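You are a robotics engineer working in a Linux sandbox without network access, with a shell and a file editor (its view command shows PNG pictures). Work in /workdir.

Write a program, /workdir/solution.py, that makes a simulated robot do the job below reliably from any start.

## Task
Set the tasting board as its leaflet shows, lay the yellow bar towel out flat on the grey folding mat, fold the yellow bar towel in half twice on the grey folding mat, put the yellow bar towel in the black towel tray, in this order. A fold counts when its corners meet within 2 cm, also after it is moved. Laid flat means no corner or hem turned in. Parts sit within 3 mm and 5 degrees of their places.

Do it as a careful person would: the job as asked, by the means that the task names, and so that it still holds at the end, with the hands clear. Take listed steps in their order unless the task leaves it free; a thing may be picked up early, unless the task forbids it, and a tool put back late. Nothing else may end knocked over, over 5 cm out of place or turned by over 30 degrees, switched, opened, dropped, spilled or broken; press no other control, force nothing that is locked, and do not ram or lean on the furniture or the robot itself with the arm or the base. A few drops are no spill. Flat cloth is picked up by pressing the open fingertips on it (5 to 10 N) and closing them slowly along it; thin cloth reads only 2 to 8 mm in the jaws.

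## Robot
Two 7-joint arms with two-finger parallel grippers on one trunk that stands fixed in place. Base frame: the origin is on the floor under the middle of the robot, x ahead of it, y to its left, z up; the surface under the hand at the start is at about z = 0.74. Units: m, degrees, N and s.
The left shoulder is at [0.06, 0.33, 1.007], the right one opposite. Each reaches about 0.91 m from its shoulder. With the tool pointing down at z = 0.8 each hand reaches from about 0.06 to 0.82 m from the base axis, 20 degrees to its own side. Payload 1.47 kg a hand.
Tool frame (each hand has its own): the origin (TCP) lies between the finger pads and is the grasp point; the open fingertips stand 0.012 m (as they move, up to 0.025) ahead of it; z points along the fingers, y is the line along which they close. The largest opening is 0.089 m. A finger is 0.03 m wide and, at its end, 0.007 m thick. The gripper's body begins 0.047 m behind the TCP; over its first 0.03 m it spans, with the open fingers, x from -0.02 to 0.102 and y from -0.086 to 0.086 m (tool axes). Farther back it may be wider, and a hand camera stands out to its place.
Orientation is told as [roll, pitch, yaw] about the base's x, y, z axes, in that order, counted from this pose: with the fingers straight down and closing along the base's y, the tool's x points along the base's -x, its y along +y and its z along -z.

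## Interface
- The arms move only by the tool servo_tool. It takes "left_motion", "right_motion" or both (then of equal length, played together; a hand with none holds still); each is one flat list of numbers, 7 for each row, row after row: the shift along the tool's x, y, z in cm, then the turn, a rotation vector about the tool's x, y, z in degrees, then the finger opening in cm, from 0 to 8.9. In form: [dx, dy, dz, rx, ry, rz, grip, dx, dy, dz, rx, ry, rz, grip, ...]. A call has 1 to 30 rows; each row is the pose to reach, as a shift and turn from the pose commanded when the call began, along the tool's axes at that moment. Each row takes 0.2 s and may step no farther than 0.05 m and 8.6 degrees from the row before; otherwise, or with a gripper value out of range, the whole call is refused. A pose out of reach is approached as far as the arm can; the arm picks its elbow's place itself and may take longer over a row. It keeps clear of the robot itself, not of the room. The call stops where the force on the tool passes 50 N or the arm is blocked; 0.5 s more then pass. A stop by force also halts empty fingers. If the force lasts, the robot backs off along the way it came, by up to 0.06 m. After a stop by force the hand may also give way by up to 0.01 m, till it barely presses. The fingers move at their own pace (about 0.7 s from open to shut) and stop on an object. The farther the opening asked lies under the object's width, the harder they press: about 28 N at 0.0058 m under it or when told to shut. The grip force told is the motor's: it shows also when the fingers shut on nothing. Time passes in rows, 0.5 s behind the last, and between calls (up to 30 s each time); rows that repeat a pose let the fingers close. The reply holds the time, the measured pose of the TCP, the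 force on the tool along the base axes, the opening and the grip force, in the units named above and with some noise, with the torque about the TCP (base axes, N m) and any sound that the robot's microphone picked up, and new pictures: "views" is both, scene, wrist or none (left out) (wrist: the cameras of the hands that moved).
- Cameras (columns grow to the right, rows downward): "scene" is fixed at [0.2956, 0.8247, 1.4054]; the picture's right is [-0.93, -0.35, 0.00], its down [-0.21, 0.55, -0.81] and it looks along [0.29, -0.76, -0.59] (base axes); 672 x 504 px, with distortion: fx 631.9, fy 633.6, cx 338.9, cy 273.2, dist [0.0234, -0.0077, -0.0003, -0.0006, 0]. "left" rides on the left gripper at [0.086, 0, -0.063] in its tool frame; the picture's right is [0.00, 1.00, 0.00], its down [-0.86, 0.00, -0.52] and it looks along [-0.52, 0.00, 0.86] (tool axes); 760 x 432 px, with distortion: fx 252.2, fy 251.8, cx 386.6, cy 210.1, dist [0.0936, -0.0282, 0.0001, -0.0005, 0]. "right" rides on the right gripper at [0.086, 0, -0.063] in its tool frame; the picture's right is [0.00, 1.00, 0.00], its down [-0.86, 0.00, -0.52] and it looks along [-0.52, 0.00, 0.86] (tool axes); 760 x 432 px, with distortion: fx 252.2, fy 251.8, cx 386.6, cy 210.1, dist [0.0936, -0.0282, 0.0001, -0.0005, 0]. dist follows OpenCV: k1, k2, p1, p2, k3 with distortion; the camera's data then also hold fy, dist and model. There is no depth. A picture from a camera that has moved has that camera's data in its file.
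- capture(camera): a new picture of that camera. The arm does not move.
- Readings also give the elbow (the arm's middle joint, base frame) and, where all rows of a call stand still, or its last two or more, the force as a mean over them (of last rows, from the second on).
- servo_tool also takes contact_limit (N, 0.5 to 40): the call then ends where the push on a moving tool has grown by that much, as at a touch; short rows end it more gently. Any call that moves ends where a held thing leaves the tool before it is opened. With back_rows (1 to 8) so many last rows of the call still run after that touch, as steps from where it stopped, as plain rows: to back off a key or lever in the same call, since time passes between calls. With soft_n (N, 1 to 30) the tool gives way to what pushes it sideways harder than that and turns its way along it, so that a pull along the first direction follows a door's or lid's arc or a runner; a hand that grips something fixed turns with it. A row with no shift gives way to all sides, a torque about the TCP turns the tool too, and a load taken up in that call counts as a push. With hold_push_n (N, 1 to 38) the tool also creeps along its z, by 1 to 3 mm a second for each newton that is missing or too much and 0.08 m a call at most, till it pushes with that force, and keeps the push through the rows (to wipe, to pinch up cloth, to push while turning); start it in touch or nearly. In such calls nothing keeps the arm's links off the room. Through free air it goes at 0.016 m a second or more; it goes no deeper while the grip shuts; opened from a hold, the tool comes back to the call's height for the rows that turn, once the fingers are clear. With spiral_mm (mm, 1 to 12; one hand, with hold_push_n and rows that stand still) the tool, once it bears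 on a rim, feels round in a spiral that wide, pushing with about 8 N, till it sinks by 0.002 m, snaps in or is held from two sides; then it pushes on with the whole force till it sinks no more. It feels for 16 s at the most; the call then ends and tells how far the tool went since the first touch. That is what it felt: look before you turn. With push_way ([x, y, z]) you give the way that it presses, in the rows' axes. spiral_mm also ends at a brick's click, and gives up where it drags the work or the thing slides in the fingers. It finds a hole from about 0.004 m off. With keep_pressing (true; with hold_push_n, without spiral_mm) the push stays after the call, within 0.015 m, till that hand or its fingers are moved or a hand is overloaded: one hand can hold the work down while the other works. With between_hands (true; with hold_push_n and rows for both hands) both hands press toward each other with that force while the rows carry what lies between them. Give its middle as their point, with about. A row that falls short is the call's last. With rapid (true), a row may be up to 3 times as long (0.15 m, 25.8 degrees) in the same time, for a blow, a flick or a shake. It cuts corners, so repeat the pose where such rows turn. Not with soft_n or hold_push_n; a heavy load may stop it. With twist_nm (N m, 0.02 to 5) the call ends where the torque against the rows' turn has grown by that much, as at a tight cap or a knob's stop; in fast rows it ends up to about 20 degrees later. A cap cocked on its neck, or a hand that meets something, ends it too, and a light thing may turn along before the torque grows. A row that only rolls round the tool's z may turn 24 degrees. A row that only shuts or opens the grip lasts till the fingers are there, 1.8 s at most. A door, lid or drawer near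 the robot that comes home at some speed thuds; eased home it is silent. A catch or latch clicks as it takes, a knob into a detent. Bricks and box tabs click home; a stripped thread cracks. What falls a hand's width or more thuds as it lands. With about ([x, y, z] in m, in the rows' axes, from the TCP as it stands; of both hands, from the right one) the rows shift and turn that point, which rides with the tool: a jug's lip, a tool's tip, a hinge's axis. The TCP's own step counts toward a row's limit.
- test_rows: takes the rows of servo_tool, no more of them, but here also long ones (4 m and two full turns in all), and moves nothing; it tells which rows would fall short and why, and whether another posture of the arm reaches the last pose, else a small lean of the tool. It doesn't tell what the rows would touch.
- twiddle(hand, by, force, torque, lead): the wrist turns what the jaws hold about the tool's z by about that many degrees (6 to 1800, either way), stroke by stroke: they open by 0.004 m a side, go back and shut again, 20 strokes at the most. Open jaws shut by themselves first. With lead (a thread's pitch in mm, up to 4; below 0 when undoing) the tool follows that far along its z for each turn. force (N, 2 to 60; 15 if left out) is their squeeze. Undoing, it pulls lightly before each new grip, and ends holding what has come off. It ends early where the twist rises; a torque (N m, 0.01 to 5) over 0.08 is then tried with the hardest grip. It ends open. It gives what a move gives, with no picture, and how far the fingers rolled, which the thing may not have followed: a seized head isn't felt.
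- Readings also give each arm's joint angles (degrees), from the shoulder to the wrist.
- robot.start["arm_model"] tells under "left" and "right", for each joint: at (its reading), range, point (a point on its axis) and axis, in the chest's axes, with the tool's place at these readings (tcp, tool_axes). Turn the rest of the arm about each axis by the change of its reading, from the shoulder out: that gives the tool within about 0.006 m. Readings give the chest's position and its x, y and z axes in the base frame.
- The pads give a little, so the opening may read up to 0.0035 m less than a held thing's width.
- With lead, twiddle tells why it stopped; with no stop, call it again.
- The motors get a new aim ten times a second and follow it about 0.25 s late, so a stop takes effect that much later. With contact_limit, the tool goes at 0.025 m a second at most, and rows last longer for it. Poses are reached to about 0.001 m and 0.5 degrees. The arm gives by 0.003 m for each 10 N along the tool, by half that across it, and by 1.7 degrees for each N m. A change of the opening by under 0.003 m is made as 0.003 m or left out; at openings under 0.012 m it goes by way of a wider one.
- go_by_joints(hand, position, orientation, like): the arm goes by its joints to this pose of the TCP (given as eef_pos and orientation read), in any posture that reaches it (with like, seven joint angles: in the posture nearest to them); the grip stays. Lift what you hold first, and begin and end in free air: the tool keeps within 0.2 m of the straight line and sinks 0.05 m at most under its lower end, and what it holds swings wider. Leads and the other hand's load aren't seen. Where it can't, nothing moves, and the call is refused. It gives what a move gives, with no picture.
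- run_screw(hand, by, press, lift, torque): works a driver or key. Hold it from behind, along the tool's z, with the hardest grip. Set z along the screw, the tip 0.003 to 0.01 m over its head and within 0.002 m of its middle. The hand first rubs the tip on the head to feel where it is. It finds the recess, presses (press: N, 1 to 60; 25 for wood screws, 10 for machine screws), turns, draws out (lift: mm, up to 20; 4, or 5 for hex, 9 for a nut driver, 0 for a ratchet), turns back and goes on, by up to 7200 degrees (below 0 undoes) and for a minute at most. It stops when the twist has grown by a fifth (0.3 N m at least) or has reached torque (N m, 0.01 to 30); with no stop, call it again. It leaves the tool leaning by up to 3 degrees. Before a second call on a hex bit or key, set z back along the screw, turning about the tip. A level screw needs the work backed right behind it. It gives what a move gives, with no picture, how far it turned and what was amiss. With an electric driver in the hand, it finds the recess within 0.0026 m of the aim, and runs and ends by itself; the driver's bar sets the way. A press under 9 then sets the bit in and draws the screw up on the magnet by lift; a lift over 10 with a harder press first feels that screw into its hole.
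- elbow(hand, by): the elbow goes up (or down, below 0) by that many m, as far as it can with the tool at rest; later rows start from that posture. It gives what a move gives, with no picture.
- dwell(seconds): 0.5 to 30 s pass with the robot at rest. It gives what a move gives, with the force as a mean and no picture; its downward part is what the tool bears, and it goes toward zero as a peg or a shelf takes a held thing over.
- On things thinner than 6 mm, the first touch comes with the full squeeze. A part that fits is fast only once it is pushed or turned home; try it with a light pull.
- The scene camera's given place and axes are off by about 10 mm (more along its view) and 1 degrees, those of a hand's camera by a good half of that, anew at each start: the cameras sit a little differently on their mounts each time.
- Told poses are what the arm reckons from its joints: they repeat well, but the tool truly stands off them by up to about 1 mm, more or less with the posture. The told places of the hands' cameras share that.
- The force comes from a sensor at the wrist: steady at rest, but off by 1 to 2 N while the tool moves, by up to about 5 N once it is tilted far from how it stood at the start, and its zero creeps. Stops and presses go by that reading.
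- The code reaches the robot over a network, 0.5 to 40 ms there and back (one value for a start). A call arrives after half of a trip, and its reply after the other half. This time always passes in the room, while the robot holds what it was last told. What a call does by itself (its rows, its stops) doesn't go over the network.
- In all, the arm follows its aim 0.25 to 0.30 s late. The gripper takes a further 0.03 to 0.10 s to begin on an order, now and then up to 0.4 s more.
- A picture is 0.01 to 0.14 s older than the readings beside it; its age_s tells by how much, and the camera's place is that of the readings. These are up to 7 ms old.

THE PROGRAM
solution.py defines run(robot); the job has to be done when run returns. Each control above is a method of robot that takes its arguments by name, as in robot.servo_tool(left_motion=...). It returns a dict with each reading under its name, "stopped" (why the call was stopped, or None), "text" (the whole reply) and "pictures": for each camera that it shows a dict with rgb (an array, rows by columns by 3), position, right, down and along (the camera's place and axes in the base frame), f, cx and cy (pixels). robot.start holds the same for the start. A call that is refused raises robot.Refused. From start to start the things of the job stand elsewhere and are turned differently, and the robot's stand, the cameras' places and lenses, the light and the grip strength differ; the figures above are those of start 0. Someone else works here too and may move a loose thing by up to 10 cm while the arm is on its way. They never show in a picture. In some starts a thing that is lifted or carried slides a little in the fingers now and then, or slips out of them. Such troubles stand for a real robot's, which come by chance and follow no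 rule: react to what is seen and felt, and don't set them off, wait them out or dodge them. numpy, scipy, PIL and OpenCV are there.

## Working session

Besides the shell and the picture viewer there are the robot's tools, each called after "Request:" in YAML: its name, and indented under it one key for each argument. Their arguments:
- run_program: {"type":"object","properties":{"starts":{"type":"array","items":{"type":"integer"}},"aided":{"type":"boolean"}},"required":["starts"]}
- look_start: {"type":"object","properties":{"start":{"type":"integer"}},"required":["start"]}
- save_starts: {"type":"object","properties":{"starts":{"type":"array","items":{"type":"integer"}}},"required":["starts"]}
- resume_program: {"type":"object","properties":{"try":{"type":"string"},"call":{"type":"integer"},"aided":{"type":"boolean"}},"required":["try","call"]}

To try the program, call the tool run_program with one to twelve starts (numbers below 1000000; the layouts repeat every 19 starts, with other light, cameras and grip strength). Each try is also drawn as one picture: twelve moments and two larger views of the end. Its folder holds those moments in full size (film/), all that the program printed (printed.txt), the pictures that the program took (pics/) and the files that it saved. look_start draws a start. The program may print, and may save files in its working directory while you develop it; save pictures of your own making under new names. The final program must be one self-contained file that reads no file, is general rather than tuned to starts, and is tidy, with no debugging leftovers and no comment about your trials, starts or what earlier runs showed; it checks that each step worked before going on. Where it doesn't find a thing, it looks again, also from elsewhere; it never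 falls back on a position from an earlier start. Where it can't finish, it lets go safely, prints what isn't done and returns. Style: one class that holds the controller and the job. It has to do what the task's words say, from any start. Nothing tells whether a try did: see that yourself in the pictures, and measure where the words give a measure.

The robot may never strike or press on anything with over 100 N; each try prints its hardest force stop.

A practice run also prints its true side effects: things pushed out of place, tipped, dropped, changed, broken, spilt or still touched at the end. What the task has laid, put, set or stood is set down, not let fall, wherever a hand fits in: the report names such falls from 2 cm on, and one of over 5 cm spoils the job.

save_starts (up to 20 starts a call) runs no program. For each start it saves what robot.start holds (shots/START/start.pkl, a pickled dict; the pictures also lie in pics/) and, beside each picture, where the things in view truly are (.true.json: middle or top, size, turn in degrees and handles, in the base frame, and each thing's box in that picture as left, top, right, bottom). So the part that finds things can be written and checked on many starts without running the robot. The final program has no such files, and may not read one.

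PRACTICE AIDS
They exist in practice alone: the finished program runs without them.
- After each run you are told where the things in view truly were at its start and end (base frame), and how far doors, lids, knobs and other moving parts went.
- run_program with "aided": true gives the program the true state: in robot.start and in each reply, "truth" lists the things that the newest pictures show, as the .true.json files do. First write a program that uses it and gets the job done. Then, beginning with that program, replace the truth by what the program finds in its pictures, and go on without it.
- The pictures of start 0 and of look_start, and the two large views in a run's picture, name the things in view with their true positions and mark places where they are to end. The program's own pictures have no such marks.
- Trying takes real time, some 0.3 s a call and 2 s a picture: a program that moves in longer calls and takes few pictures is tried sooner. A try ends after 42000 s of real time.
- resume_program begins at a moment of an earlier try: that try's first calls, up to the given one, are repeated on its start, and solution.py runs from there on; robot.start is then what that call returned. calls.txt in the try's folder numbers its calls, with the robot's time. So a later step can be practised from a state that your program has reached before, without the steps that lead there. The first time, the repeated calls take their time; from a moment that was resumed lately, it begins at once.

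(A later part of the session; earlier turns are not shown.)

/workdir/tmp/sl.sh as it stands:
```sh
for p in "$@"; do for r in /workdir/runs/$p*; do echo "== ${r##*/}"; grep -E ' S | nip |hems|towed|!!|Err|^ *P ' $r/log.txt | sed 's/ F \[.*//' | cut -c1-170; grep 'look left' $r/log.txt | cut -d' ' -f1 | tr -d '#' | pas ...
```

```bash
cd /workdir; bash tmp/sl.sh 159 160 161 162 163 164 | grep -v '^[0-9]'
```

```text
== 159_start473
P 159 {}
#1 S before [488 -98 746] al [ 1 -3  1  2] lat [-2  1  2  1] z [12  8  4  1] max 11 w 88.8 88.8
#17 S w6.0 [479 -91 746] al [ 1  0  4 -4] lat [-1  1  0 -2] z [11  9  3  1] max 11 w 50.0 88.8
#32 S w5.2 [473 -79 746] al [-1 -2  6 -3] lat [ 0  1  1 -2] z [12 10  2  1] max 12 w 50.0 88.8
#47 S w4.8 [465 -65 746] al [-2 -3  7 -2] lat [ 0  0  2 -2] z [13 11  1  1] max 15 w 49.6 88.8
== 160_start473
P 160 {'roll2': 35, 'rise': 0.002}
#1 S before [488 -98 746] al [ 1 -3  1  2] lat [-2  1  2  1] z [12  8  4  1] max 11 w 88.8 88.8
#18 S w6.0 [478 -91 746] al [ 2 -1  4 -6] lat [ 0  2 -1 -2] z [10  9  3  1] max 12 w 49.6 88.8
#34 S w6.0 [470 -82 747] al [ 1 -2  5 -6] lat [ 0  4  2 -7] z [14 11  1  1] max 16 w 49.6 88.8
#50 S w4.8 [468 -83 748] al [ 0 -3  5 -4] lat [ 0  4  3 -6] z [19 12  1  1] max 19 w 50.4 88.8
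== 161_start473
P 161 {'nip': 0.045}
#1 S before [488 -98 746] al [ 1 -3  1  2] lat [-2  1  2  1] z [12  8  4  1] max 11 w 88.8 88.8
#17 S w7.2 [483 -86 746] al [-1 -2  1  2] lat [-3  0  0  2] z [11 10  2  1] max 11 w 50.0 88.8
#32 S w6.4 [479 -88 747] al [-1 -2  1  2] lat [-2  0  1  1] z [13 12  3  1] max 12 w 49.6 88.8
#47 S w6.4 [475 -88 746] al [-1 -2  1  2] lat [-2  0 -1  2] z [12 11  2  1] max 12 w 49.6 88.8
== 162_start473
P 162 {'off': 0.025}
#1 S before [488 -98 746] al [ 1 -3  1  2] lat [-2  1  2  1] z [12  8  4  1] max 11 w 88.8 88.8
#17 S w8.0 [ 492 -108  747] al [ 6 -3 -1 -3] lat [-3 -1  2  1] z [12 12  2  1] max 14 w 50.4 88.8
#32 S w8.8 [ 492 -112  742] al [ 5  0 -1 -4] lat [-4 -3  3  5] z [1 3 1 1] max 12 w 49.6 88.8
#47 S w8.0 [ 495 -121  742] al [ 6  0 -1 -6] lat [-1 -4  3  4] z [2 2 1 1] max 13 w 50.4 88.8
== 163_start473
P 163 {'height': 0.009}
#1 S before [488 -98 746] al [ 1 -3  1  2] lat [-2  1  2  1] z [12  8  4  1] max 11 w 88.8 88.8
#17 S w5.2 [476 -94 747] al [ 4  1  1 -5] lat [-3  3 -2  1] z [15 11  1  1] max 16 w 49.6 88.8
#32 S w6.4 [479 -88 744] al [  7   6  11 -23] lat [ 0  2  0 -2] z [9 5 1 1] max 34 w 50.0 88.8
#47 S w8.0 [473 -77 742] al [ 10  12 -10 -13] lat [ 2  5 -6 -1] z [4 3 1 1] max 25 w 50.4 88.8
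== 164_start473
P 164 {'height': 0.035}
#1 S before [488 -98 746] al [ 1 -3  1  2] lat [-2  1  2  1] z [12  8  4  1] max 11 w 88.8 88.8
#17 S w6.4 [480 -86 746] al [ 0 -1  3 -1] lat [-1  2 -1 -1] z [11  9  2  1] max 10 w 50.4 88.8
#32 S w4.8 [471 -74 745] al [-1 -2  6 -5] lat [ 0  5  2 -7] z [10  8  1  1] max 14 w 50.4 88.8
#47 S w4.8 [456 -70 747] al [-38   8  19  10] lat [-20  13  10  -2] z [13 14  1  1] max 65 w 50.4 88.8
```

```bash
cd /workdir && ls src && wc -l src/*.py && cat src/00_head.py src/10_things.py && cat tmp/mk.sh
```

```text
00_head.py
10_things.py
20_arms.py
30_see.py
40_board.py
50_cloth.py
60_towel.py
70_fold.py
90_run.py
   156 src/00_head.py
   119 src/10_things.py
   140 src/20_arms.py
   260 src/30_see.py
   346 src/40_board.py
   183 src/50_cloth.py
   337 src/60_towel.py
   308 src/70_fold.py
     4 src/90_run.py
  1853 total
"""Set the tasting board, then lay out, fold and stow the bar towel."""
import contextlib
import itertools

import cv2
import numpy as np
from numpy.linalg import norm
from scipy import ndimage
from scipy.spatial.transform import Rotation

LEFT, RIGHT = 'left', 'right'
HANDS = (LEFT, RIGHT)
SIDE = {LEFT: 1, RIGHT: -1}
SHOULDER = {hand: np.array([0.06, 0.33 * SIDE[hand]]) for hand in HANDS}
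TABLE = 0.74
OPEN = 0.089
REACH = 0.705   # How far from its shoulder a hand works on the table.
PLAY = 0.017    # How much wider than a part the fingers open to pass it.
STEPS = 'set the tasting board', 'lay the towel out', 'fold the towel twice', 'put the towel in the tray'


Mishap = RuntimeError


def vec(*values):
    return np.array(values, float)


def unit(heading):
    return vec(np.cos(np.radians(heading)), np.sin(np.radians(heading)))


def heading(v):
    return float(np.degrees(np.arctan2(v[1], v[0])))


def wrap(angle, period=360):
    return (angle + period / 2) % period - period / 2


def diagonal(corner):
    """The heading from a corner of the towel into the cloth."""
    return corner['long'] + wrap(corner['short'] - corner['long']) / 2


def ramp(x, zero, one):
    return np.clip((x - zero) / (one - zero), 0, 1)


def frame(xy, yaw=0.0, z=TABLE):
    """4 x 4 pose of an upright thing."""
    pose = np.eye(4)
    pose[:3, :3] = Rotation.from_euler('z', yaw, degrees=True).as_matrix()
    pose[:3, 3] = xy[0], xy[1], z
    return pose


def carry(pose, points):
    return np.asarray(points) @ pose[:3, :3].T + pose[:3, 3]


def clearance(pose, half, xy):
    """How far a place lies outside a rectangle with these half sides."""
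    return (abs(carry(np.linalg.inv(pose), (*xy, TABLE))[:2]) - half).max()


def circle(radius, z, x=0.0, y=0.0):
    turn = np.linspace(0, 2 * np.pi, 33)
    return np.stack([x + radius * np.cos(turn), y + radius * np.sin(turn), np.full(33, z)], 1)


def rectangle(half_x, half_y, z, x=0.0, y=0.0):
    return np.array([(x + i * half_x, y + j * half_y, z)
                     for i, j in ((1, 1), (-1, 1), (-1, -1), (1, -1), (1, 1))])


def block(half_x, half_y, foot, top, x=0.0, y=0.0):
    return np.vstack([rectangle(half_x, half_y, z, x, y)[:4] for z in (foot, top)])


def lathe(*profile, every=1):
    return np.vstack([circle(radius, z)[:-1:every] for radius, z in profile])


def aim(xy, z, yaw, lean=(0, 0)):
    """A hand's pose: place, turn about the vertical, and the way (degrees) that the fingers lean."""
    return vec(xy[0], xy[1], z, yaw, *lean)


def matrix(pose):
    turn = Rotation.from_rotvec([pose[5], -pose[4], 0], degrees=True) * Rotation.from_euler('z', pose[3], degrees=True)
    tool = np.eye(4)
    tool[:3, :3], tool[:3, 3] = turn.as_matrix() * (-1, 1, -1), pose[:3]
    return tool


def unmatrix(tool, near):
    """The hand's pose for a 4 x 4 tool pose, with the yaw nearest to the given one."""
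    lean = unit(heading(tool[:2, 2])) * np.degrees(np.arccos(np.clip(-tool[2, 2], -1, 1)))
    upright = Rotation.from_rotvec([-lean[1], lean[0], 0], degrees=True).apply(-tool[:3, 0])
    return aim(tool[:2, 3], tool[2, 3], near + wrap(heading(upright) - near), lean)


REST = {hand: aim((0.3, 0.45 * SIDE[hand]), 1.05, 200 * SIDE[hand]) for hand in HANDS}


def easy_yaw(hand, xy):
    """The middle of the wrist's range over this place; it turns 170 degrees to either side."""
    return heading(vec(*xy[:2]) - SHOULDER[hand]) + 180 * SIDE[hand]


def tip_length(width):
    return float(np.interp(width, *FINGERTIP))


def beside(corner, along, across, up):
    """A point by its distances from a corner of the towel: along the long edge, across, and over the table."""
    return vec(*corner['tip'] + along * unit(corner['long']) + across * unit(corner['short']), TABLE + up)


def tipped(point, yaw, lean, width=0):
    """The hand's pose that has the middle between its fingertips at a point."""
    return aim(point, point[2], yaw, lean) - (*matrix(aim((0, 0), 0, yaw, lean))[:3, 2] * tip_length(width), 0, 0, 0)


def clasping(point, inward, fold, slant):
    """The right hand's pose that holds cloth by its faces, given the ways from the hem inward and to the folded edge.

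    The fingers come in from the side of the fold, at a slant of so many degrees.
    """
    cos, sin = unit(slant)
    x, z = -cos * fold - sin * inward, cos * inward - sin * fold
    tool = np.eye(4)
    tool[:3] = np.c_[x, np.cross(z, x), z, point - z * tip_length(0)]
    return unmatrix(tool, easy_yaw(RIGHT, point))


def hanging(corner, along, across, up, swing, twist=0):
    """The right hand's pose that holds the hems beside an open corner, swung toward the cloth and twisted clockwise."""
    cos, sin = unit(swing)
    short = corner['short'] - twist
    square = short + 90 * np.sign(wrap(corner['long'] - short))
    return clasping(beside(corner, along, across, up), vec(*sin * unit(square), -cos), vec(*unit(short), 0), 28)


def stretching(hand, xy):
    """The lean that lets a hand reach a place on the table."""
    out = vec(*xy[:2]) - SHOULDER[hand]
    return unit(heading(out)) * np.interp(norm(out), (0.68, REACH, 0.785, 0.83, 0.865), (0, 3, 20, 32, 44))


def opposite(corner):
    """The other corner at the same end of the folded towel."""
    return {'tip': beside(corner, 0, BREADTH / 2, 0)[:2], 'long': corner['long'], 'short': corner['short'] + 180}


def spots(colour, weight, points):
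    """A clue to a thing: this colour is seen at these points of it (or not, with a weight below 0)."""
    return colour, weight, np.array(list(points), float)


def grid(xs, ys, *zs):
    return itertools.product(xs, ys, zs)


def border(half_x, half_y, z):
    """Points along the sides of a rectangle."""
    shares = np.linspace(-0.9, 0.9, 15)
    return [*grid((-half_x, half_x), shares * half_y, z), *grid(shares * half_x, (-half_y, half_y), z)]


# How far the fingertips stand ahead of the tool's origin, by opening.
FINGERTIP = (0, 0.02, 0.03, 0.04, 0.05, 0.07, OPEN), (0.0245, 0.0255, 0.0254, 0.0246, 0.0233, 0.019, 0.0125)
FINGER_COLOUR = 1.03, 1, 0.965
# Hue, its spread, and the least saturation.
HUES = {'orange': (14, 8, 0.38), 'green': (133, 33, 0.2), 'purple': (277, 24, 0.25), 'wood': (38, 16, 0.2)}
PARTS_AREA = (0.12, 0.84), (-0.30, 0.64)
MAT_HALF, TRAY_HALF = (0.17, 0.245), (0.1, 0.135)

MAT = {
    'solids': [], 'lines': [rectangle(*MAT_HALF, 0)], 'step': 0.01, 'turns': range(-45, 46, 3),
    'area': ((0.1, 0.8), (-0.65, 0.35)), 'cell': 0.005,
    'clues': [spots('blue', -1, border(0.162, 0.237, 0)), spots('blue', 1, border(0.178, 0.253, 0))]}
TRAY = {
    'solids': [], 'lines': [rectangle(*TRAY_HALF, 0.025)], 'step': 0.01, 'turns': range(-90, 90, 4),
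    'area': ((0.3, 1.0), (-0.1, 0.7)), 'cell': 0.005,
    'clues': [spots('dark', 0.5, border(0.088, 0.123, 0.012)), spots('blue', -1, border(0.092, 0.127, 0.02)),
              spots('blue', 0.7, border(0.112, 0.147, 0.012))]}

# The board's x runs toward the shaker's end and its y toward the signs' slots.
COLUMNS = {'orange': -0.0885, 'green': -0.0225, 'purple': 0.0435}
CUP_ROW, SIGN_ROW, SHAKER_SEAT = -0.0188, 0.0362, (0.1055, 0.0273)
BOARD = {
    'solids': [], 'step': 0.005, 'turns': range(0, 180, 5), 'area': ((0.26, 0.84), PARTS_AREA[1]), 'cell': 0.0025,
    'lines': [line for x in COLUMNS.values() for line in (
        circle(0.022, 0.019, x, CUP_ROW), circle(0.0256, 0.019, x, CUP_ROW),
        rectangle(0.0187, 0.0089, 0.019, x, SIGN_ROW))]
    + [circle(0.0143, 0.024, *SHAKER_SEAT), circle(0.0183, 0.024, *SHAKER_SEAT),
       rectangle(0.105, 0.016, 0.019, -0.0225, 0.0365),
       np.c_[[-0.1275, -0.1275, 0.1275, 0.1275], [0.02, -0.0525, -0.0525, 0.0525], [0.011] * 4]],
    'clues': [spots('wood', 1, grid(np.arange(-0.12, 0.121, 0.01), np.arange(-0.045, 0.046, 0.01), 0.015)),
              spots('wood', -0.7, grid(np.arange(-0.12, 0.121, 0.01), (-0.065, 0.065), 0.015)),
              spots('wood', -0.3, grid((-0.14, 0.14), np.arange(-0.045, 0.046, 0.01), 0.015))]}
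# A part's origin is the middle of its foot. hold: how high on it the fingertips come.
# floor: the height of its seat over the table; rim: the seat's depth.
# clues find it standing, body in any pose. waists: heights at which it is taken
# when it lies, with its width there; depth: how far the fingertips then pass its axis.
SIGN = {
    'solids': [block(0.0178, 0.0079, 0, 0.016), block(0.0118, 0.0038, 0.016, 0.054),
               block(0.0248, 0.0039, 0.054, 0.08)],
    'lines': [rectangle(0.0248, 0.0039, 0.08), rectangle(0.0178, 0.0079, 0.016)],
    'step': 0.0025, 'turns': range(0, 180, 10), 'area': PARTS_AREA, 'cell': 0.0025,
    'height': 0.08, 'width': 0.008, 'hold': 0.057, 'floor': 0.009, 'rim': 0.01,
    'waists': [(0.067, 0.0496), (0.035, 0.0236), (0.008, 0.0356)], 'depth': 0.007,
    'clues': [spots('own', 0.35, grid(np.arange(-0.02, 0.021, 0.005), [0], 0.076)),
              spots('own', 0.35, grid(np.arange(-0.02, 0.021, 0.005), [0], 0.058)),
              spots('own', 0.3, grid((-0.008, 0, 0.008), [0], 0.034)),
              spots('own', -0.3, grid((-0.023, 0.023), [0], 0.034)),
              spots('own', -0.3, grid((-0.01, 0, 0.01), (-0.014, 0.014), 0.058))],
    'body': [spots('own', 0.4, grid((-0.021, -0.007, 0.007, 0.021), [0], 0.058, 0.076)),
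             spots('own', 0.25, grid((-0.008, 0.008), [0], 0.022, 0.034, 0.046)),
             spots('own', 0.35, block(0.014, 0.004, 0.004, 0.012)),
             spots('own', -0.3, grid((-0.02, 0.02), [0], 0.025, 0.035, 0.045)),
             spots('own', -0.15, grid((-0.012, 0.012), [0], -0.007, 0.086)),
             spots('own', -0.15, grid((-0.03, 0.03), [0], 0.008, 0.067)),
             spots('own', -0.2, grid((-0.008, 0.008), (-0.014, 0.014), 0.03, 0.07))]}
CUP = {
    'solids': [lathe((0.0197, 0), (0.0197, 0.009)), lathe((0.0197, 0.009), (0.0252, 0.02), (0.026, 0.052))],
    'lines': [circle(0.0231, 0.052)], 'step': 0.003, 'turns': [0], 'area': PARTS_AREA, 'cell': 0.0025,
    'height': 0.052, 'width': 0.052, 'hold': 0.037, 'floor': 0.012, 'rim': 0.007,
    'waists': [(0.032, 0.05), (0.015, 0.047)], 'depth': 0.016,
    'clues': [spots('own', 0.7, circle(0.0245, 0.052)), spots('own', 0.3, circle(0.021, 0.025)),
              spots('white', 0.3, circle(0.016, 0.052)), spots('own', -0.6, circle(0.012, 0.052))],
    'body': [spots('own', 0.9, lathe((0.017, 0.003), (0.021, 0.018), (0.022, 0.034), (0.0245, 0.049), every=4)),
             spots('own', -0.6, lathe((0.012, -0.006), (0.026, 0), (0.03, 0.025), (0.031, 0.054), every=4)),
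             spots('white', 0.15, lathe((0.013, 0.05), every=4)), spots('own', -0.15, lathe((0.013, 0.056), every=4))]}
SHAKER = {
    'solids': [lathe((0.0127, 0), (0.0132, 0.054), (0.0102, 0.058))],
    'lines': [circle(0.0102, 0.058)], 'step': 0.003, 'turns': [0], 'area': PARTS_AREA, 'cell': 0.0025,
    'height': 0.058, 'width': 0.026, 'hold': 0.034, 'floor': 0.012, 'rim': 0.012,
    'waists': [(0.034, 0.026), (0.015, 0.026)], 'depth': 0.012,
    'clues': [spots('white', 0.3, circle(0.005, 0.058)), spots('white', 0.3, circle(0.005, 0.02)),
              spots('edge', 0.6, circle(0.0105, 0.058)), spots('edge', -0.4, circle(0.003, 0.058)),
              spots('white', -0.2, circle(0.022, 0.058))],
    'body': [spots('pale', 1, lathe((0.009, 0.004), (0.009, 0.022), (0.009, 0.04), every=4)),
             spots('pale', -0.8, lathe((0.009, -0.006), (0.02, 0.004), (0.02, 0.022), (0.02, 0.04), every=4)),
             spots('pale', -0.2, lathe((0.011, 0.051), every=4)),
             spots('edge', 0.3, lathe((0.011, 0.051), (0.009, 0.058), every=4))]}
# The leaflet's order of work: name -> shape, colour and place on the board.
PARTS = {**{f'{colour} sign': (SIGN, colour, (x, SIGN_ROW)) for colour, x in COLUMNS.items()},
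         **{f'{colour} cup': (CUP, colour, (x, CUP_ROW)) for colour, x in COLUMNS.items()},
         'shaker': (SHAKER, 'white', SHAKER_SEAT)}



# The towel's stripes run along its long side.
LENGTH, BREADTH, PITCH = 0.41, 0.27, 0.0394
FOLD_X = 0.36           # How far ahead the first fold comes to lie, so that both hands can work at its ends.
TRAIL = 0.09            # The folded towel follows the hand like a trailer of this length.
NIP = 0.06              # How far inside its hems the folded towel is pinned, so that all layers can buckle.
TOWEL_AREA, CELL = ((0.1, 1.0), (-0.7, 0.6)), 0.002
# What lies around a corner of the towel: a map, its mean that counts as wrong and as right, and the lines
# whose greatest mean counts: from, to, and how far across the stripes, all from the end of the outermost stripe.
CORNER = [('stripe', 0.4, 0.9, 0.004, 0.03, [0]),
          ('stripe', 0.2, 0.7, 0.03, 0.06, [-0.003, 0.003]),
          ('stripe', 0.3, 0.8, 0.007, 0.045, [PITCH - 0.002, PITCH + 0.002]),
          ('stripe', -0.8, 0.6, 0.01, 0.03, 2 * PITCH + vec(-0.005, 0, 0.005)),
          ('stripe', 0.5, 0.1, 0, 0.05, PITCH / 2 + vec(-0.004, 0.004)),
          ('stripe', 0.6, 0.15, 0.002, 0.04, [-0.011]),
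          ('stripe', 0.6, 0.1, -0.009, -0.003, [0]),
          ('stripe', 0.6, 0.2, -0.02, -0.008, [PITCH]),
          ('stripe', 0.8, 0.45, 0.005, 0.05, np.arange(-0.052, -0.025, 0.004)),
          ('cloth', 0.4, 0.8, 0.004, 0.05, [-0.009]),
          ('cloth', -0.5, 0.8, 0.055, 0.085, [0]),
          ('cloth', 0.6, 0.9, 0.01, 0.07, [0.06])]
# stub that runs src/ with recording; the checksum tells versions apart
cd /workdir; cat src/*.py > /tmp/m.py; python tmp/lint.py || exit 1
printf "import sys; sys.path.insert(0,'/workdir/dev')\nimport dbg  # %s\ndef run(robot): dbg.launch(robot)\n" "$(md5sum < /tmp/m.py | cut -c1-8)" > solution.py
```

```bash
cd /workdir && cat src/70_fold.py src/90_run.py
```

```text
    # ------------------------------------------------------------------ folding and stowing

    def fold_lengthwise(self, chart):
        """Lift the towel's long middle line at both ends, and draw the hanging halves down together."""
        def station(hand, back, up):
            return aim((FOLD_X + 0.01 + back, self.towel_place()[1] + SIDE[hand] * gap / 2), 0.766 + up, 90 * SIDE[hand])

        corners = self.quad(chart)
        ends = {LEFT: corners[:2], RIGHT: corners[2:]}
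        middles = {hand: (one['tip'] + other['tip']) / 2 for hand, (one, other) in ends.items()}
        way = heading(middles[LEFT] - middles[RIGHT])

        def spots():
            return {hand: (middles[hand] - 0.022 * SIDE[hand] * unit(way), way - 90 + 90 * SIDE[hand]) for hand in HANDS}

        self.hover(spots(), OPEN)
        for hand in HANDS:
            close = self.see_close(hand)
            middles[hand] = np.mean([self.end(close, corner, BREADTH / 2) for corner in ends[hand]], 0)
        self.note('middles', middles)
        if self.gather(spots(), 0.05, 6) < 0.0016:
            self.release(dict.fromkeys(HANDS))
            raise Mishap('the middle of the towel is missed')
        gap = norm(self.told[LEFT][:2] - self.told[RIGHT][:2])
        self.sweep({hand: [self.shifted(hand, up=0.12), station(hand, 0.22, 0.146)] for hand in HANDS}, pace=0.02, rest=3)
        slope = (0.21, 0.136), (0.11, 0.09), (0.025, 0.03), (0, 0.005)
        self.sweep({hand: [station(hand, *knot) for knot in slope] for hand in HANDS}, pace=0.02, rest=1)
        self.release(dict.fromkeys(HANDS), 0.03)

    def squared(self, chart, corner, reach=None):
        """A corner of the folded towel, made exact from its edges. With reach, so much of the fold gives its heading."""
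        fold = self.edge(chart, beside(corner, 0.05, 0, 0)[:2], corner['short'])
        turn = 0
        if reach:
            turn = wrap(heading(self.edge(chart, beside(corner, reach, 0, 0)[:2], corner['short']) - fold) - corner['long'])
        long, short = corner['long'] + turn, corner['long'] + turn + 90 * np.sign(wrap(corner['short'] - corner['long']))
        hem = self.edge(chart, beside(corner, 0, 0.06, 0)[:2], long)
        return {'tip': fold + (hem - fold) @ unit(long) * unit(long), 'long': long, 'short': short}

    def pinch_fold(self, corner):
        """Pinch the fold near a corner with the left hand. Returns the corner as it was found.

        One fingertip pins the cloth, and the other sweeps the fold up to it.
        """
        def fingers(width, up):
            return tipped(beside(corner, 0.017, 0.022 - width / 2, 0.0075 + up), yaw, -30 * unit(corner['long']), width)

        span = 0.034
        easy = easy_yaw(LEFT, corner['tip'])
        yaw = easy + wrap(corner['long'] + 180 - easy)
        for _ in range(3):
            if not self.travel({**REST, LEFT: fingers(span, 0.08)}, grip=span):
                raise Mishap('a hand does not reach the towel')
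            corner = self.squared(self.see_close(LEFT, 0.004), corner)
            self.go(LEFT, fingers(span, 0.025))
            self.feel(LEFT, fingers(span, -0.02), 2)
            up = self.told[LEFT][2] - fingers(span, 0)[2]
            widths = span, span, *np.linspace(span, 0.013, 5), 0, 0, 0
            self.play({LEFT: [(fingers(width, up), width) for width in widths]}, hold_push_n=6)
            self.go(LEFT, self.shifted(LEFT, up=0.008), rest=1)
            self.note('lifter', up * 1000, self.width(LEFT) * 1000)
            if self.width(LEFT) > 0.0013:
                return corner
            self.play({LEFT: [(fingers(width, up), width) for width in widths[:1:-1]]})
            self.go(LEFT, self.shifted(LEFT, up=0.06), pace=0.02)
        raise Mishap('the fold of the towel is missed')

    def clasp(self, corner):
        """Comb the hems that hang beside the left hand together, and take them with the right one, if it can."""
        def fingers(depth, up):
            return clasping(beside(corner, 0.025, 0.06, up) + depth * inward, inward, vec(0, 0, 1), 35)

        inward = vec(*unit(corner['long'] + wrap(corner['short'] - corner['long']) / 3), 0)
        self.travel({RIGHT: fingers(-0.04, 0.165)}, grip=0.06)
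        self.reading = self.robot.elbow(hand=RIGHT, by=0.3)
        for _ in range(2):
            self.go(RIGHT, fingers(-0.04, 0.125), rest=2)
            self.go(RIGHT, fingers(0.018, 0.125), pace=0.012, rest=2)
            widths = 0.05, 0.04, 0.035, 0.03, 0.026, 0.023, 0.02, 0.02
            comb = np.linspace((0.018, 0.125), (0.015, 0.095), len(widths))
            self.play({RIGHT: [(fingers(*point), width) for point, width in zip(comb, widths)]})
            self.work_fingers({RIGHT: None}, (0.02, 0.013, 0, 0, 0))
            self.note('clasp', self.width(RIGHT) * 1000)
            if self.width(RIGHT) > 0.002:
                return True
            self.go(RIGHT, grip=0.06, rest=3)
        self.travel({RIGHT: fingers(-0.06, 0.165)}, clear=0)
        return False

    def take_end(self, corner):
        """Raise an end of the halved towel by its fold, and pass it to the right hand. Returns its open corner."""
        corner = self.pinch_fold(corner)
        back, pinched = unit(corner['long']), self.shifted(LEFT)
        way = [tipped(beside(corner, *point), pinched[3], -lean * back)
               for *point, lean in ((0.04, 0.045, 0.06, 30), (0.055, 0.06, 0.155, 40))]
        if not self.sweep({LEFT: way}, pace=0.012, rest=2):
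            raise Mishap('the towel has slipped out')
        if not self.clasp(corner):
            self.go(LEFT, way[0], pinched, pace=0.012)
            self.release({LEFT: corner['short'] + 180}, 0.034)
            raise Mishap('the hems of the towel are missed')
        self.work_fingers({LEFT: None}, (0, 0.013, 0.025, 0.03))
        self.go(LEFT, self.shifted(LEFT, 0.02 * back, 0.025), self.shifted(LEFT, 0.09 * back, 0.1), pace=0.02)
        self.travel({LEFT: REST[LEFT]})
        return opposite(corner)

    def lay_end(self, corner):
        """Draw the hanging hems down till their open corner lies on the given one, and stroke them over flat.

        The hand is twisted, since the stiff folded edge takes up more cloth in the bend. It passes on the
        open side, so that a curled corner unrolls as it meets the lower half.
        """
        slope = ((0.19, 0.065, 0.18, -15, 22), (0.13, 0.065, 0.13, -15, 22),
                 (0.086, 0.058, 0.08, 7.5, 17), (0.041, 0.046, 0.048, 25, 10))
        self.sweep({RIGHT: [hanging(corner, *knot) for knot in slope]}, pace=0.015, rest=2)
        down = hanging(corner, 0.035, 0.057, 0.02, 30, 7)
        if not self.sweep({RIGHT: [down]}, pace=0.008, rest=2):
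            raise Mishap('the towel has slipped out')
        out, way = vec(*-unit(corner['long']), 0), matrix(down)[:3, 1]
        way *= np.sign(way @ out)
        stroke = (0, 0), (0.013, 0.01), (0.02, 0.02), (0.02, 0.03), (0.02, 0.04), (0.02, 0.05)
        self.play({RIGHT: [(down + (*out * shift - way * width / 2, 0, 0, 0), width) for width, shift in stroke]})
        self.go(RIGHT, self.shifted(RIGHT, 0.02 * out[:2], 0.08), pace=0.015)
        self.go(RIGHT, self.shifted(RIGHT, up=0.1))
        self.untangle(RIGHT, -180)

    def fold_across(self, chart):
        """Take the right end of the halved towel, draw the left one clear of the board, and lay them together."""
        _, goal, _, corner = self.quad(chart)
        corner = self.take_end(self.squared(chart, corner, 0.3))
        draw = max(goal['tip'][1] - min(self.board_end() - 0.14, self.mat[1, 3] + 0.08), 0.03)
        way = [hanging(corner, along, BREADTH / 4, up, swing)
               for along, up, swing in ((0.05, 0.12, 30), (0.02, 0.16, 15), (0.155 - draw, 0.19, 15))]
        if not self.sweep({RIGHT: way}, pace=0.015, rest=2):
            raise Mishap('the towel has slipped out')
        near = goal['tip'] - draw * unit(corner['long'])
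        self.travel({LEFT: aim(near + (-0.1, 0), 0.93, 180, (25, 0))}, grip=OPEN)
        close = self.see_close(LEFT, 0.008)
        goal = {**goal, 'tip': self.tip(close, near, diagonal(goal), 0.07)}
        hem = [self.edge(close, beside(goal, 0, across, 0)[:2], goal['long']) for across in (0.02, 0.11)]
        short = heading(hem[1] - hem[0])
        self.note('goal', goal['tip'] * 1000, short)
        goal = {'tip': beside(goal, 0.002, 0.002, 0)[:2], 'long': corner['long'] + 180, 'short': short}
        self.travel({LEFT: REST[LEFT]})
        self.lay_end(goal)

    def take_hems(self, hem, way):
        """Pin the folded towel with one left fingertip, and sweep its four hems up to it with the other.

        The hand is rolled so that the sweeping fingertip stays on the table while the other presses on the cloth.
        It rises a little before it shuts, since the pinned cloth would wedge the fingers apart.
        """
        def fingers(width, up):
            width = max(width, 0.005)
            thick = np.interp(width, (0.005, 0.013, 0.03), (0.004, 0.0045, 0.0038))
            roll = np.degrees(np.arcsin(thick / (width + 0.007)))
            ahead, down = width / 2 * unit(roll)
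            point = vec(*hem + (ahead - NIP) * unit(way), TABLE + thick + up - down)
            return tipped(point, way + 90, stretching(LEFT, hem) - roll * unit(way), width)

        span = NIP + 0.01
        if not self.travel({**REST, LEFT: fingers(span, 0.08)}, grip=span):
            raise Mishap('a hand does not reach the towel')
        hem = self.edge(self.see_close(LEFT, 0.008), hem, way + 180)
        self.go(LEFT, fingers(span, 0.025))
        self.feel(LEFT, fingers(span, -0.02), 2)
        up = self.told[LEFT][2] - fingers(span, 0)[2]
        widths = span, span, *np.linspace(span, 0.013, 10), 0.013
        self.play({LEFT: [(fingers(width, up), width) for width in widths]}, hold_push_n=10)
        for up in (0.007, 0.011, 0.015):
            self.play({LEFT: [(fingers(width, up), width) for width in (0.013, 0.013, 0.013, 0, 0, 0)]})
            self.note('nip', self.width(LEFT) * 1000)
            if self.width(LEFT) < 0.0074:
                break
        self.go(LEFT, self.shifted(LEFT, 0.01 * unit(way), 0.03 - up), pace=0.006, rest=1)
        self.note('hems', hem * 1000, way, up * 1000, self.width(LEFT) * 1000)
        if self.width(LEFT) < 0.003:
            self.set_hems(way)
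            raise Mishap('not all layers of the towel are caught')

    def set_hems(self, way):
        """Let the held hems sink forward, and draw the towel back a little with the rear fingertip, so that they unroll."""
        def fingers(width, up, back=0):
            lean = np.interp(width, (0.013, 0.05), (-5, 20))
            point = vec(*rear + (width / 2 - back) * unit(way), TABLE + up + width / 2 * unit(lean)[1])
            return tipped(point, self.told[LEFT][3], stretching(LEFT, rear) + lean * unit(way), width)

        tool = matrix(self.told[LEFT])
        rear = (tool[:3, 3] + tool[:3, 2] * tip_length(0))[:2]
        self.go(LEFT, fingers(0, 0.02), pace=0.01)
        self.play({LEFT: [(fingers(width, 0.02), width) for width in (0, *np.linspace(0.013, 0.05, 5), 0.05)]})
        self.feel(LEFT, fingers(0.05, 0), 2)
        up = self.told[LEFT][2] - fingers(0.05, 0)[2]
        self.note('set', up * 1000)
        self.play(self.steps({LEFT: [fingers(0.05, up, 0.015)]}, pace=0.004), hold_push_n=3)
        self.go(LEFT, self.shifted(LEFT, up=0.08), pace=0.02)

    def tow(self, way, knots):
        """Draw the folded towel by its hems through (x, y, height) knots. Returns its heading then.

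        It stays flat, since its halves would slide apart if they hung. The hand turns as the towel trails it,
        and leans so that the hems do not flop back.
        """
        tool = matrix(self.told[LEFT])
        knots = np.array([tool[:3, 3] + tool[:3, 2] * tip_length(0) - (0, 0, TABLE), *knots])
        marks = np.r_[0, np.cumsum(norm(np.diff(knots, axis=0), axis=1))]
        tail, poses = knots[0, :2] - TRAIL * unit(way), []
        for mark in np.linspace(0, marks[-1], int(marks[-1] / 0.005) + 2)[1:]:
            *xy, up = (np.interp(mark, marks, values) for values in knots.T)
            way += wrap(heading(xy - tail) - way)
            tail = xy - TRAIL * unit(way)
            poses.append(tipped(vec(*xy, TABLE + up), way + 90, stretching(LEFT, xy + 0.06 * unit(way)) - 16 * unit(way)))
        self.sweep({LEFT: poses}, pace=0.012, rest=2)
        self.note('towed', way, self.width(LEFT) * 1000)
        return way

    def stow(self, chart):
        """Draw the folded towel round behind the board and over the rim into the tray. False if it comes undone."""
        way = 90
        for tries in itertools.count():
            middle, size, turn = cv2.minAreaRect(chart['rim'].astype(np.float32))
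            self.note('in tray', 'size', np.sort(size) * 1000, chart['area'] * 1e4)
            if min(size) > BREADTH / 2 + 0.033 or not -0.017 < max(size) - LENGTH / 2 < 0.027:
                return False
            self.find_tray()
            if max(clearance(self.tray, TRAY_HALF, place) for place in chart['rim']) < 0:
                return True
            if tries == 5:
                raise RuntimeError('the towel is not in the tray')
            way += wrap(turn + 90 * (size[1] > size[0]) - way, 180)
            hem = middle + max(size) / 2 * unit(way)
            try:
                if self.tray[1, 3] - middle[1] < 0.04:
                    self.slide(LEFT, vec(*middle), self.tray[:2, 3] - middle, 4)
                else:
                    self.take_hems(hem, way)
                    way = self.tow(way, self.course(hem - NIP * unit(way)))
                    self.set_hems(way)
                    middle = self.told[LEFT][:2] - 0.06 * unit(way)
            except Mishap as error:
                self.note('mishap', error)
                self.let_go()
            chart = self.see_towel(vec(*middle), 0.012)

    def course(self, start):
        """The (x, y, height) knots that lead the hand from a place round the board's end and along the tray."""
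        along = unit(90 + wrap(heading(self.tray[:2, 1]) - 90, 180))
        lane = [(*self.tray[:2, 3] + (0.005, 0) + mark * along, up) for mark, up in (
            (-0.25, 0.03), (-0.19, 0.06), (-0.1, 0.06), (-0.02, 0.035), (0.118 - NIP, 0.02))]
        bend = [(lane[0][0] - 0.07, min(start[1] + 0.03, self.board_end() - 0.12), 0.02)] * int(start[0] < lane[0][0] - 0.08)
        return bend + [knot for knot in lane[:-1] if knot[1] > start[1] + 0.03] + lane[-1:]

    # ------------------------------------------------------------------ the job

    def fold(self, step, chart, before, after):
        """Fold the towel from one size to another. Returns its chart then, or None if it has to be laid out anew.

        Halves that do not meet make the outline wider by half as much.
        """
        for _ in range(3):
            try:
                step(chart)
            except Mishap as error:
                self.note('mishap', error)
                self.let_go()
            chart = self.see_towel(vec(FOLD_X + 0.07, self.towel_place()[1]), 0.01 if after[1] < LENGTH else 0.006)
            misfit = self.misfit(chart, *after)
            self.note('FOLD', misfit * 1000)
            halved = np.r_[np.tile(np.less(after, before), 2), True]
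            if misfit.min() > -0.013 and (misfit < np.where(halved, 0.012, 0.021)).all():
                return chart
            if abs(self.misfit(chart, *before)).max() > 0.03:
                break
        return None

    def put_towel_away(self):
        """Lay the towel out, fold it twice and stow it; from the beginning again if a fold does not hold."""
        sizes = (BREADTH, LENGTH), (BREADTH / 2, LENGTH), (BREADTH / 2, LENGTH / 2)
        for _ in range(3):
            self.undone = STEPS[1:]
            chart = self.lay_out()
            self.undone = STEPS[2:]
            chart = self.fold(self.fold_lengthwise, chart, *sizes[:2])
            chart = chart and self.fold(self.fold_across, chart, *sizes[1:])
            if chart:
                self.undone = STEPS[3:]
                if self.stow(chart):
                    return
        self.undone = STEPS[2:]
        raise RuntimeError('the corners of the towel do not meet')

    def run(self):
        try:
            self.travel({RIGHT: REST[RIGHT]})
            self.set_board()
            self.undone = STEPS[1:]
            self.make_room()
            self.find_tray()
            self.calibrate_right()
            self.put_towel_away()
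            self.undone = STEPS[:1]
            self.set_board()    # Checks the board again, and puts back what has left its place.
            self.travel(REST)
        except (RuntimeError, self.robot.Refused) as error:
            print(f'Not done: {", ".join(self.undone)} ({error}).')
            with contextlib.suppress(self.robot.Refused):
                self.let_go()


def run(robot):
    Job(robot).run()
```

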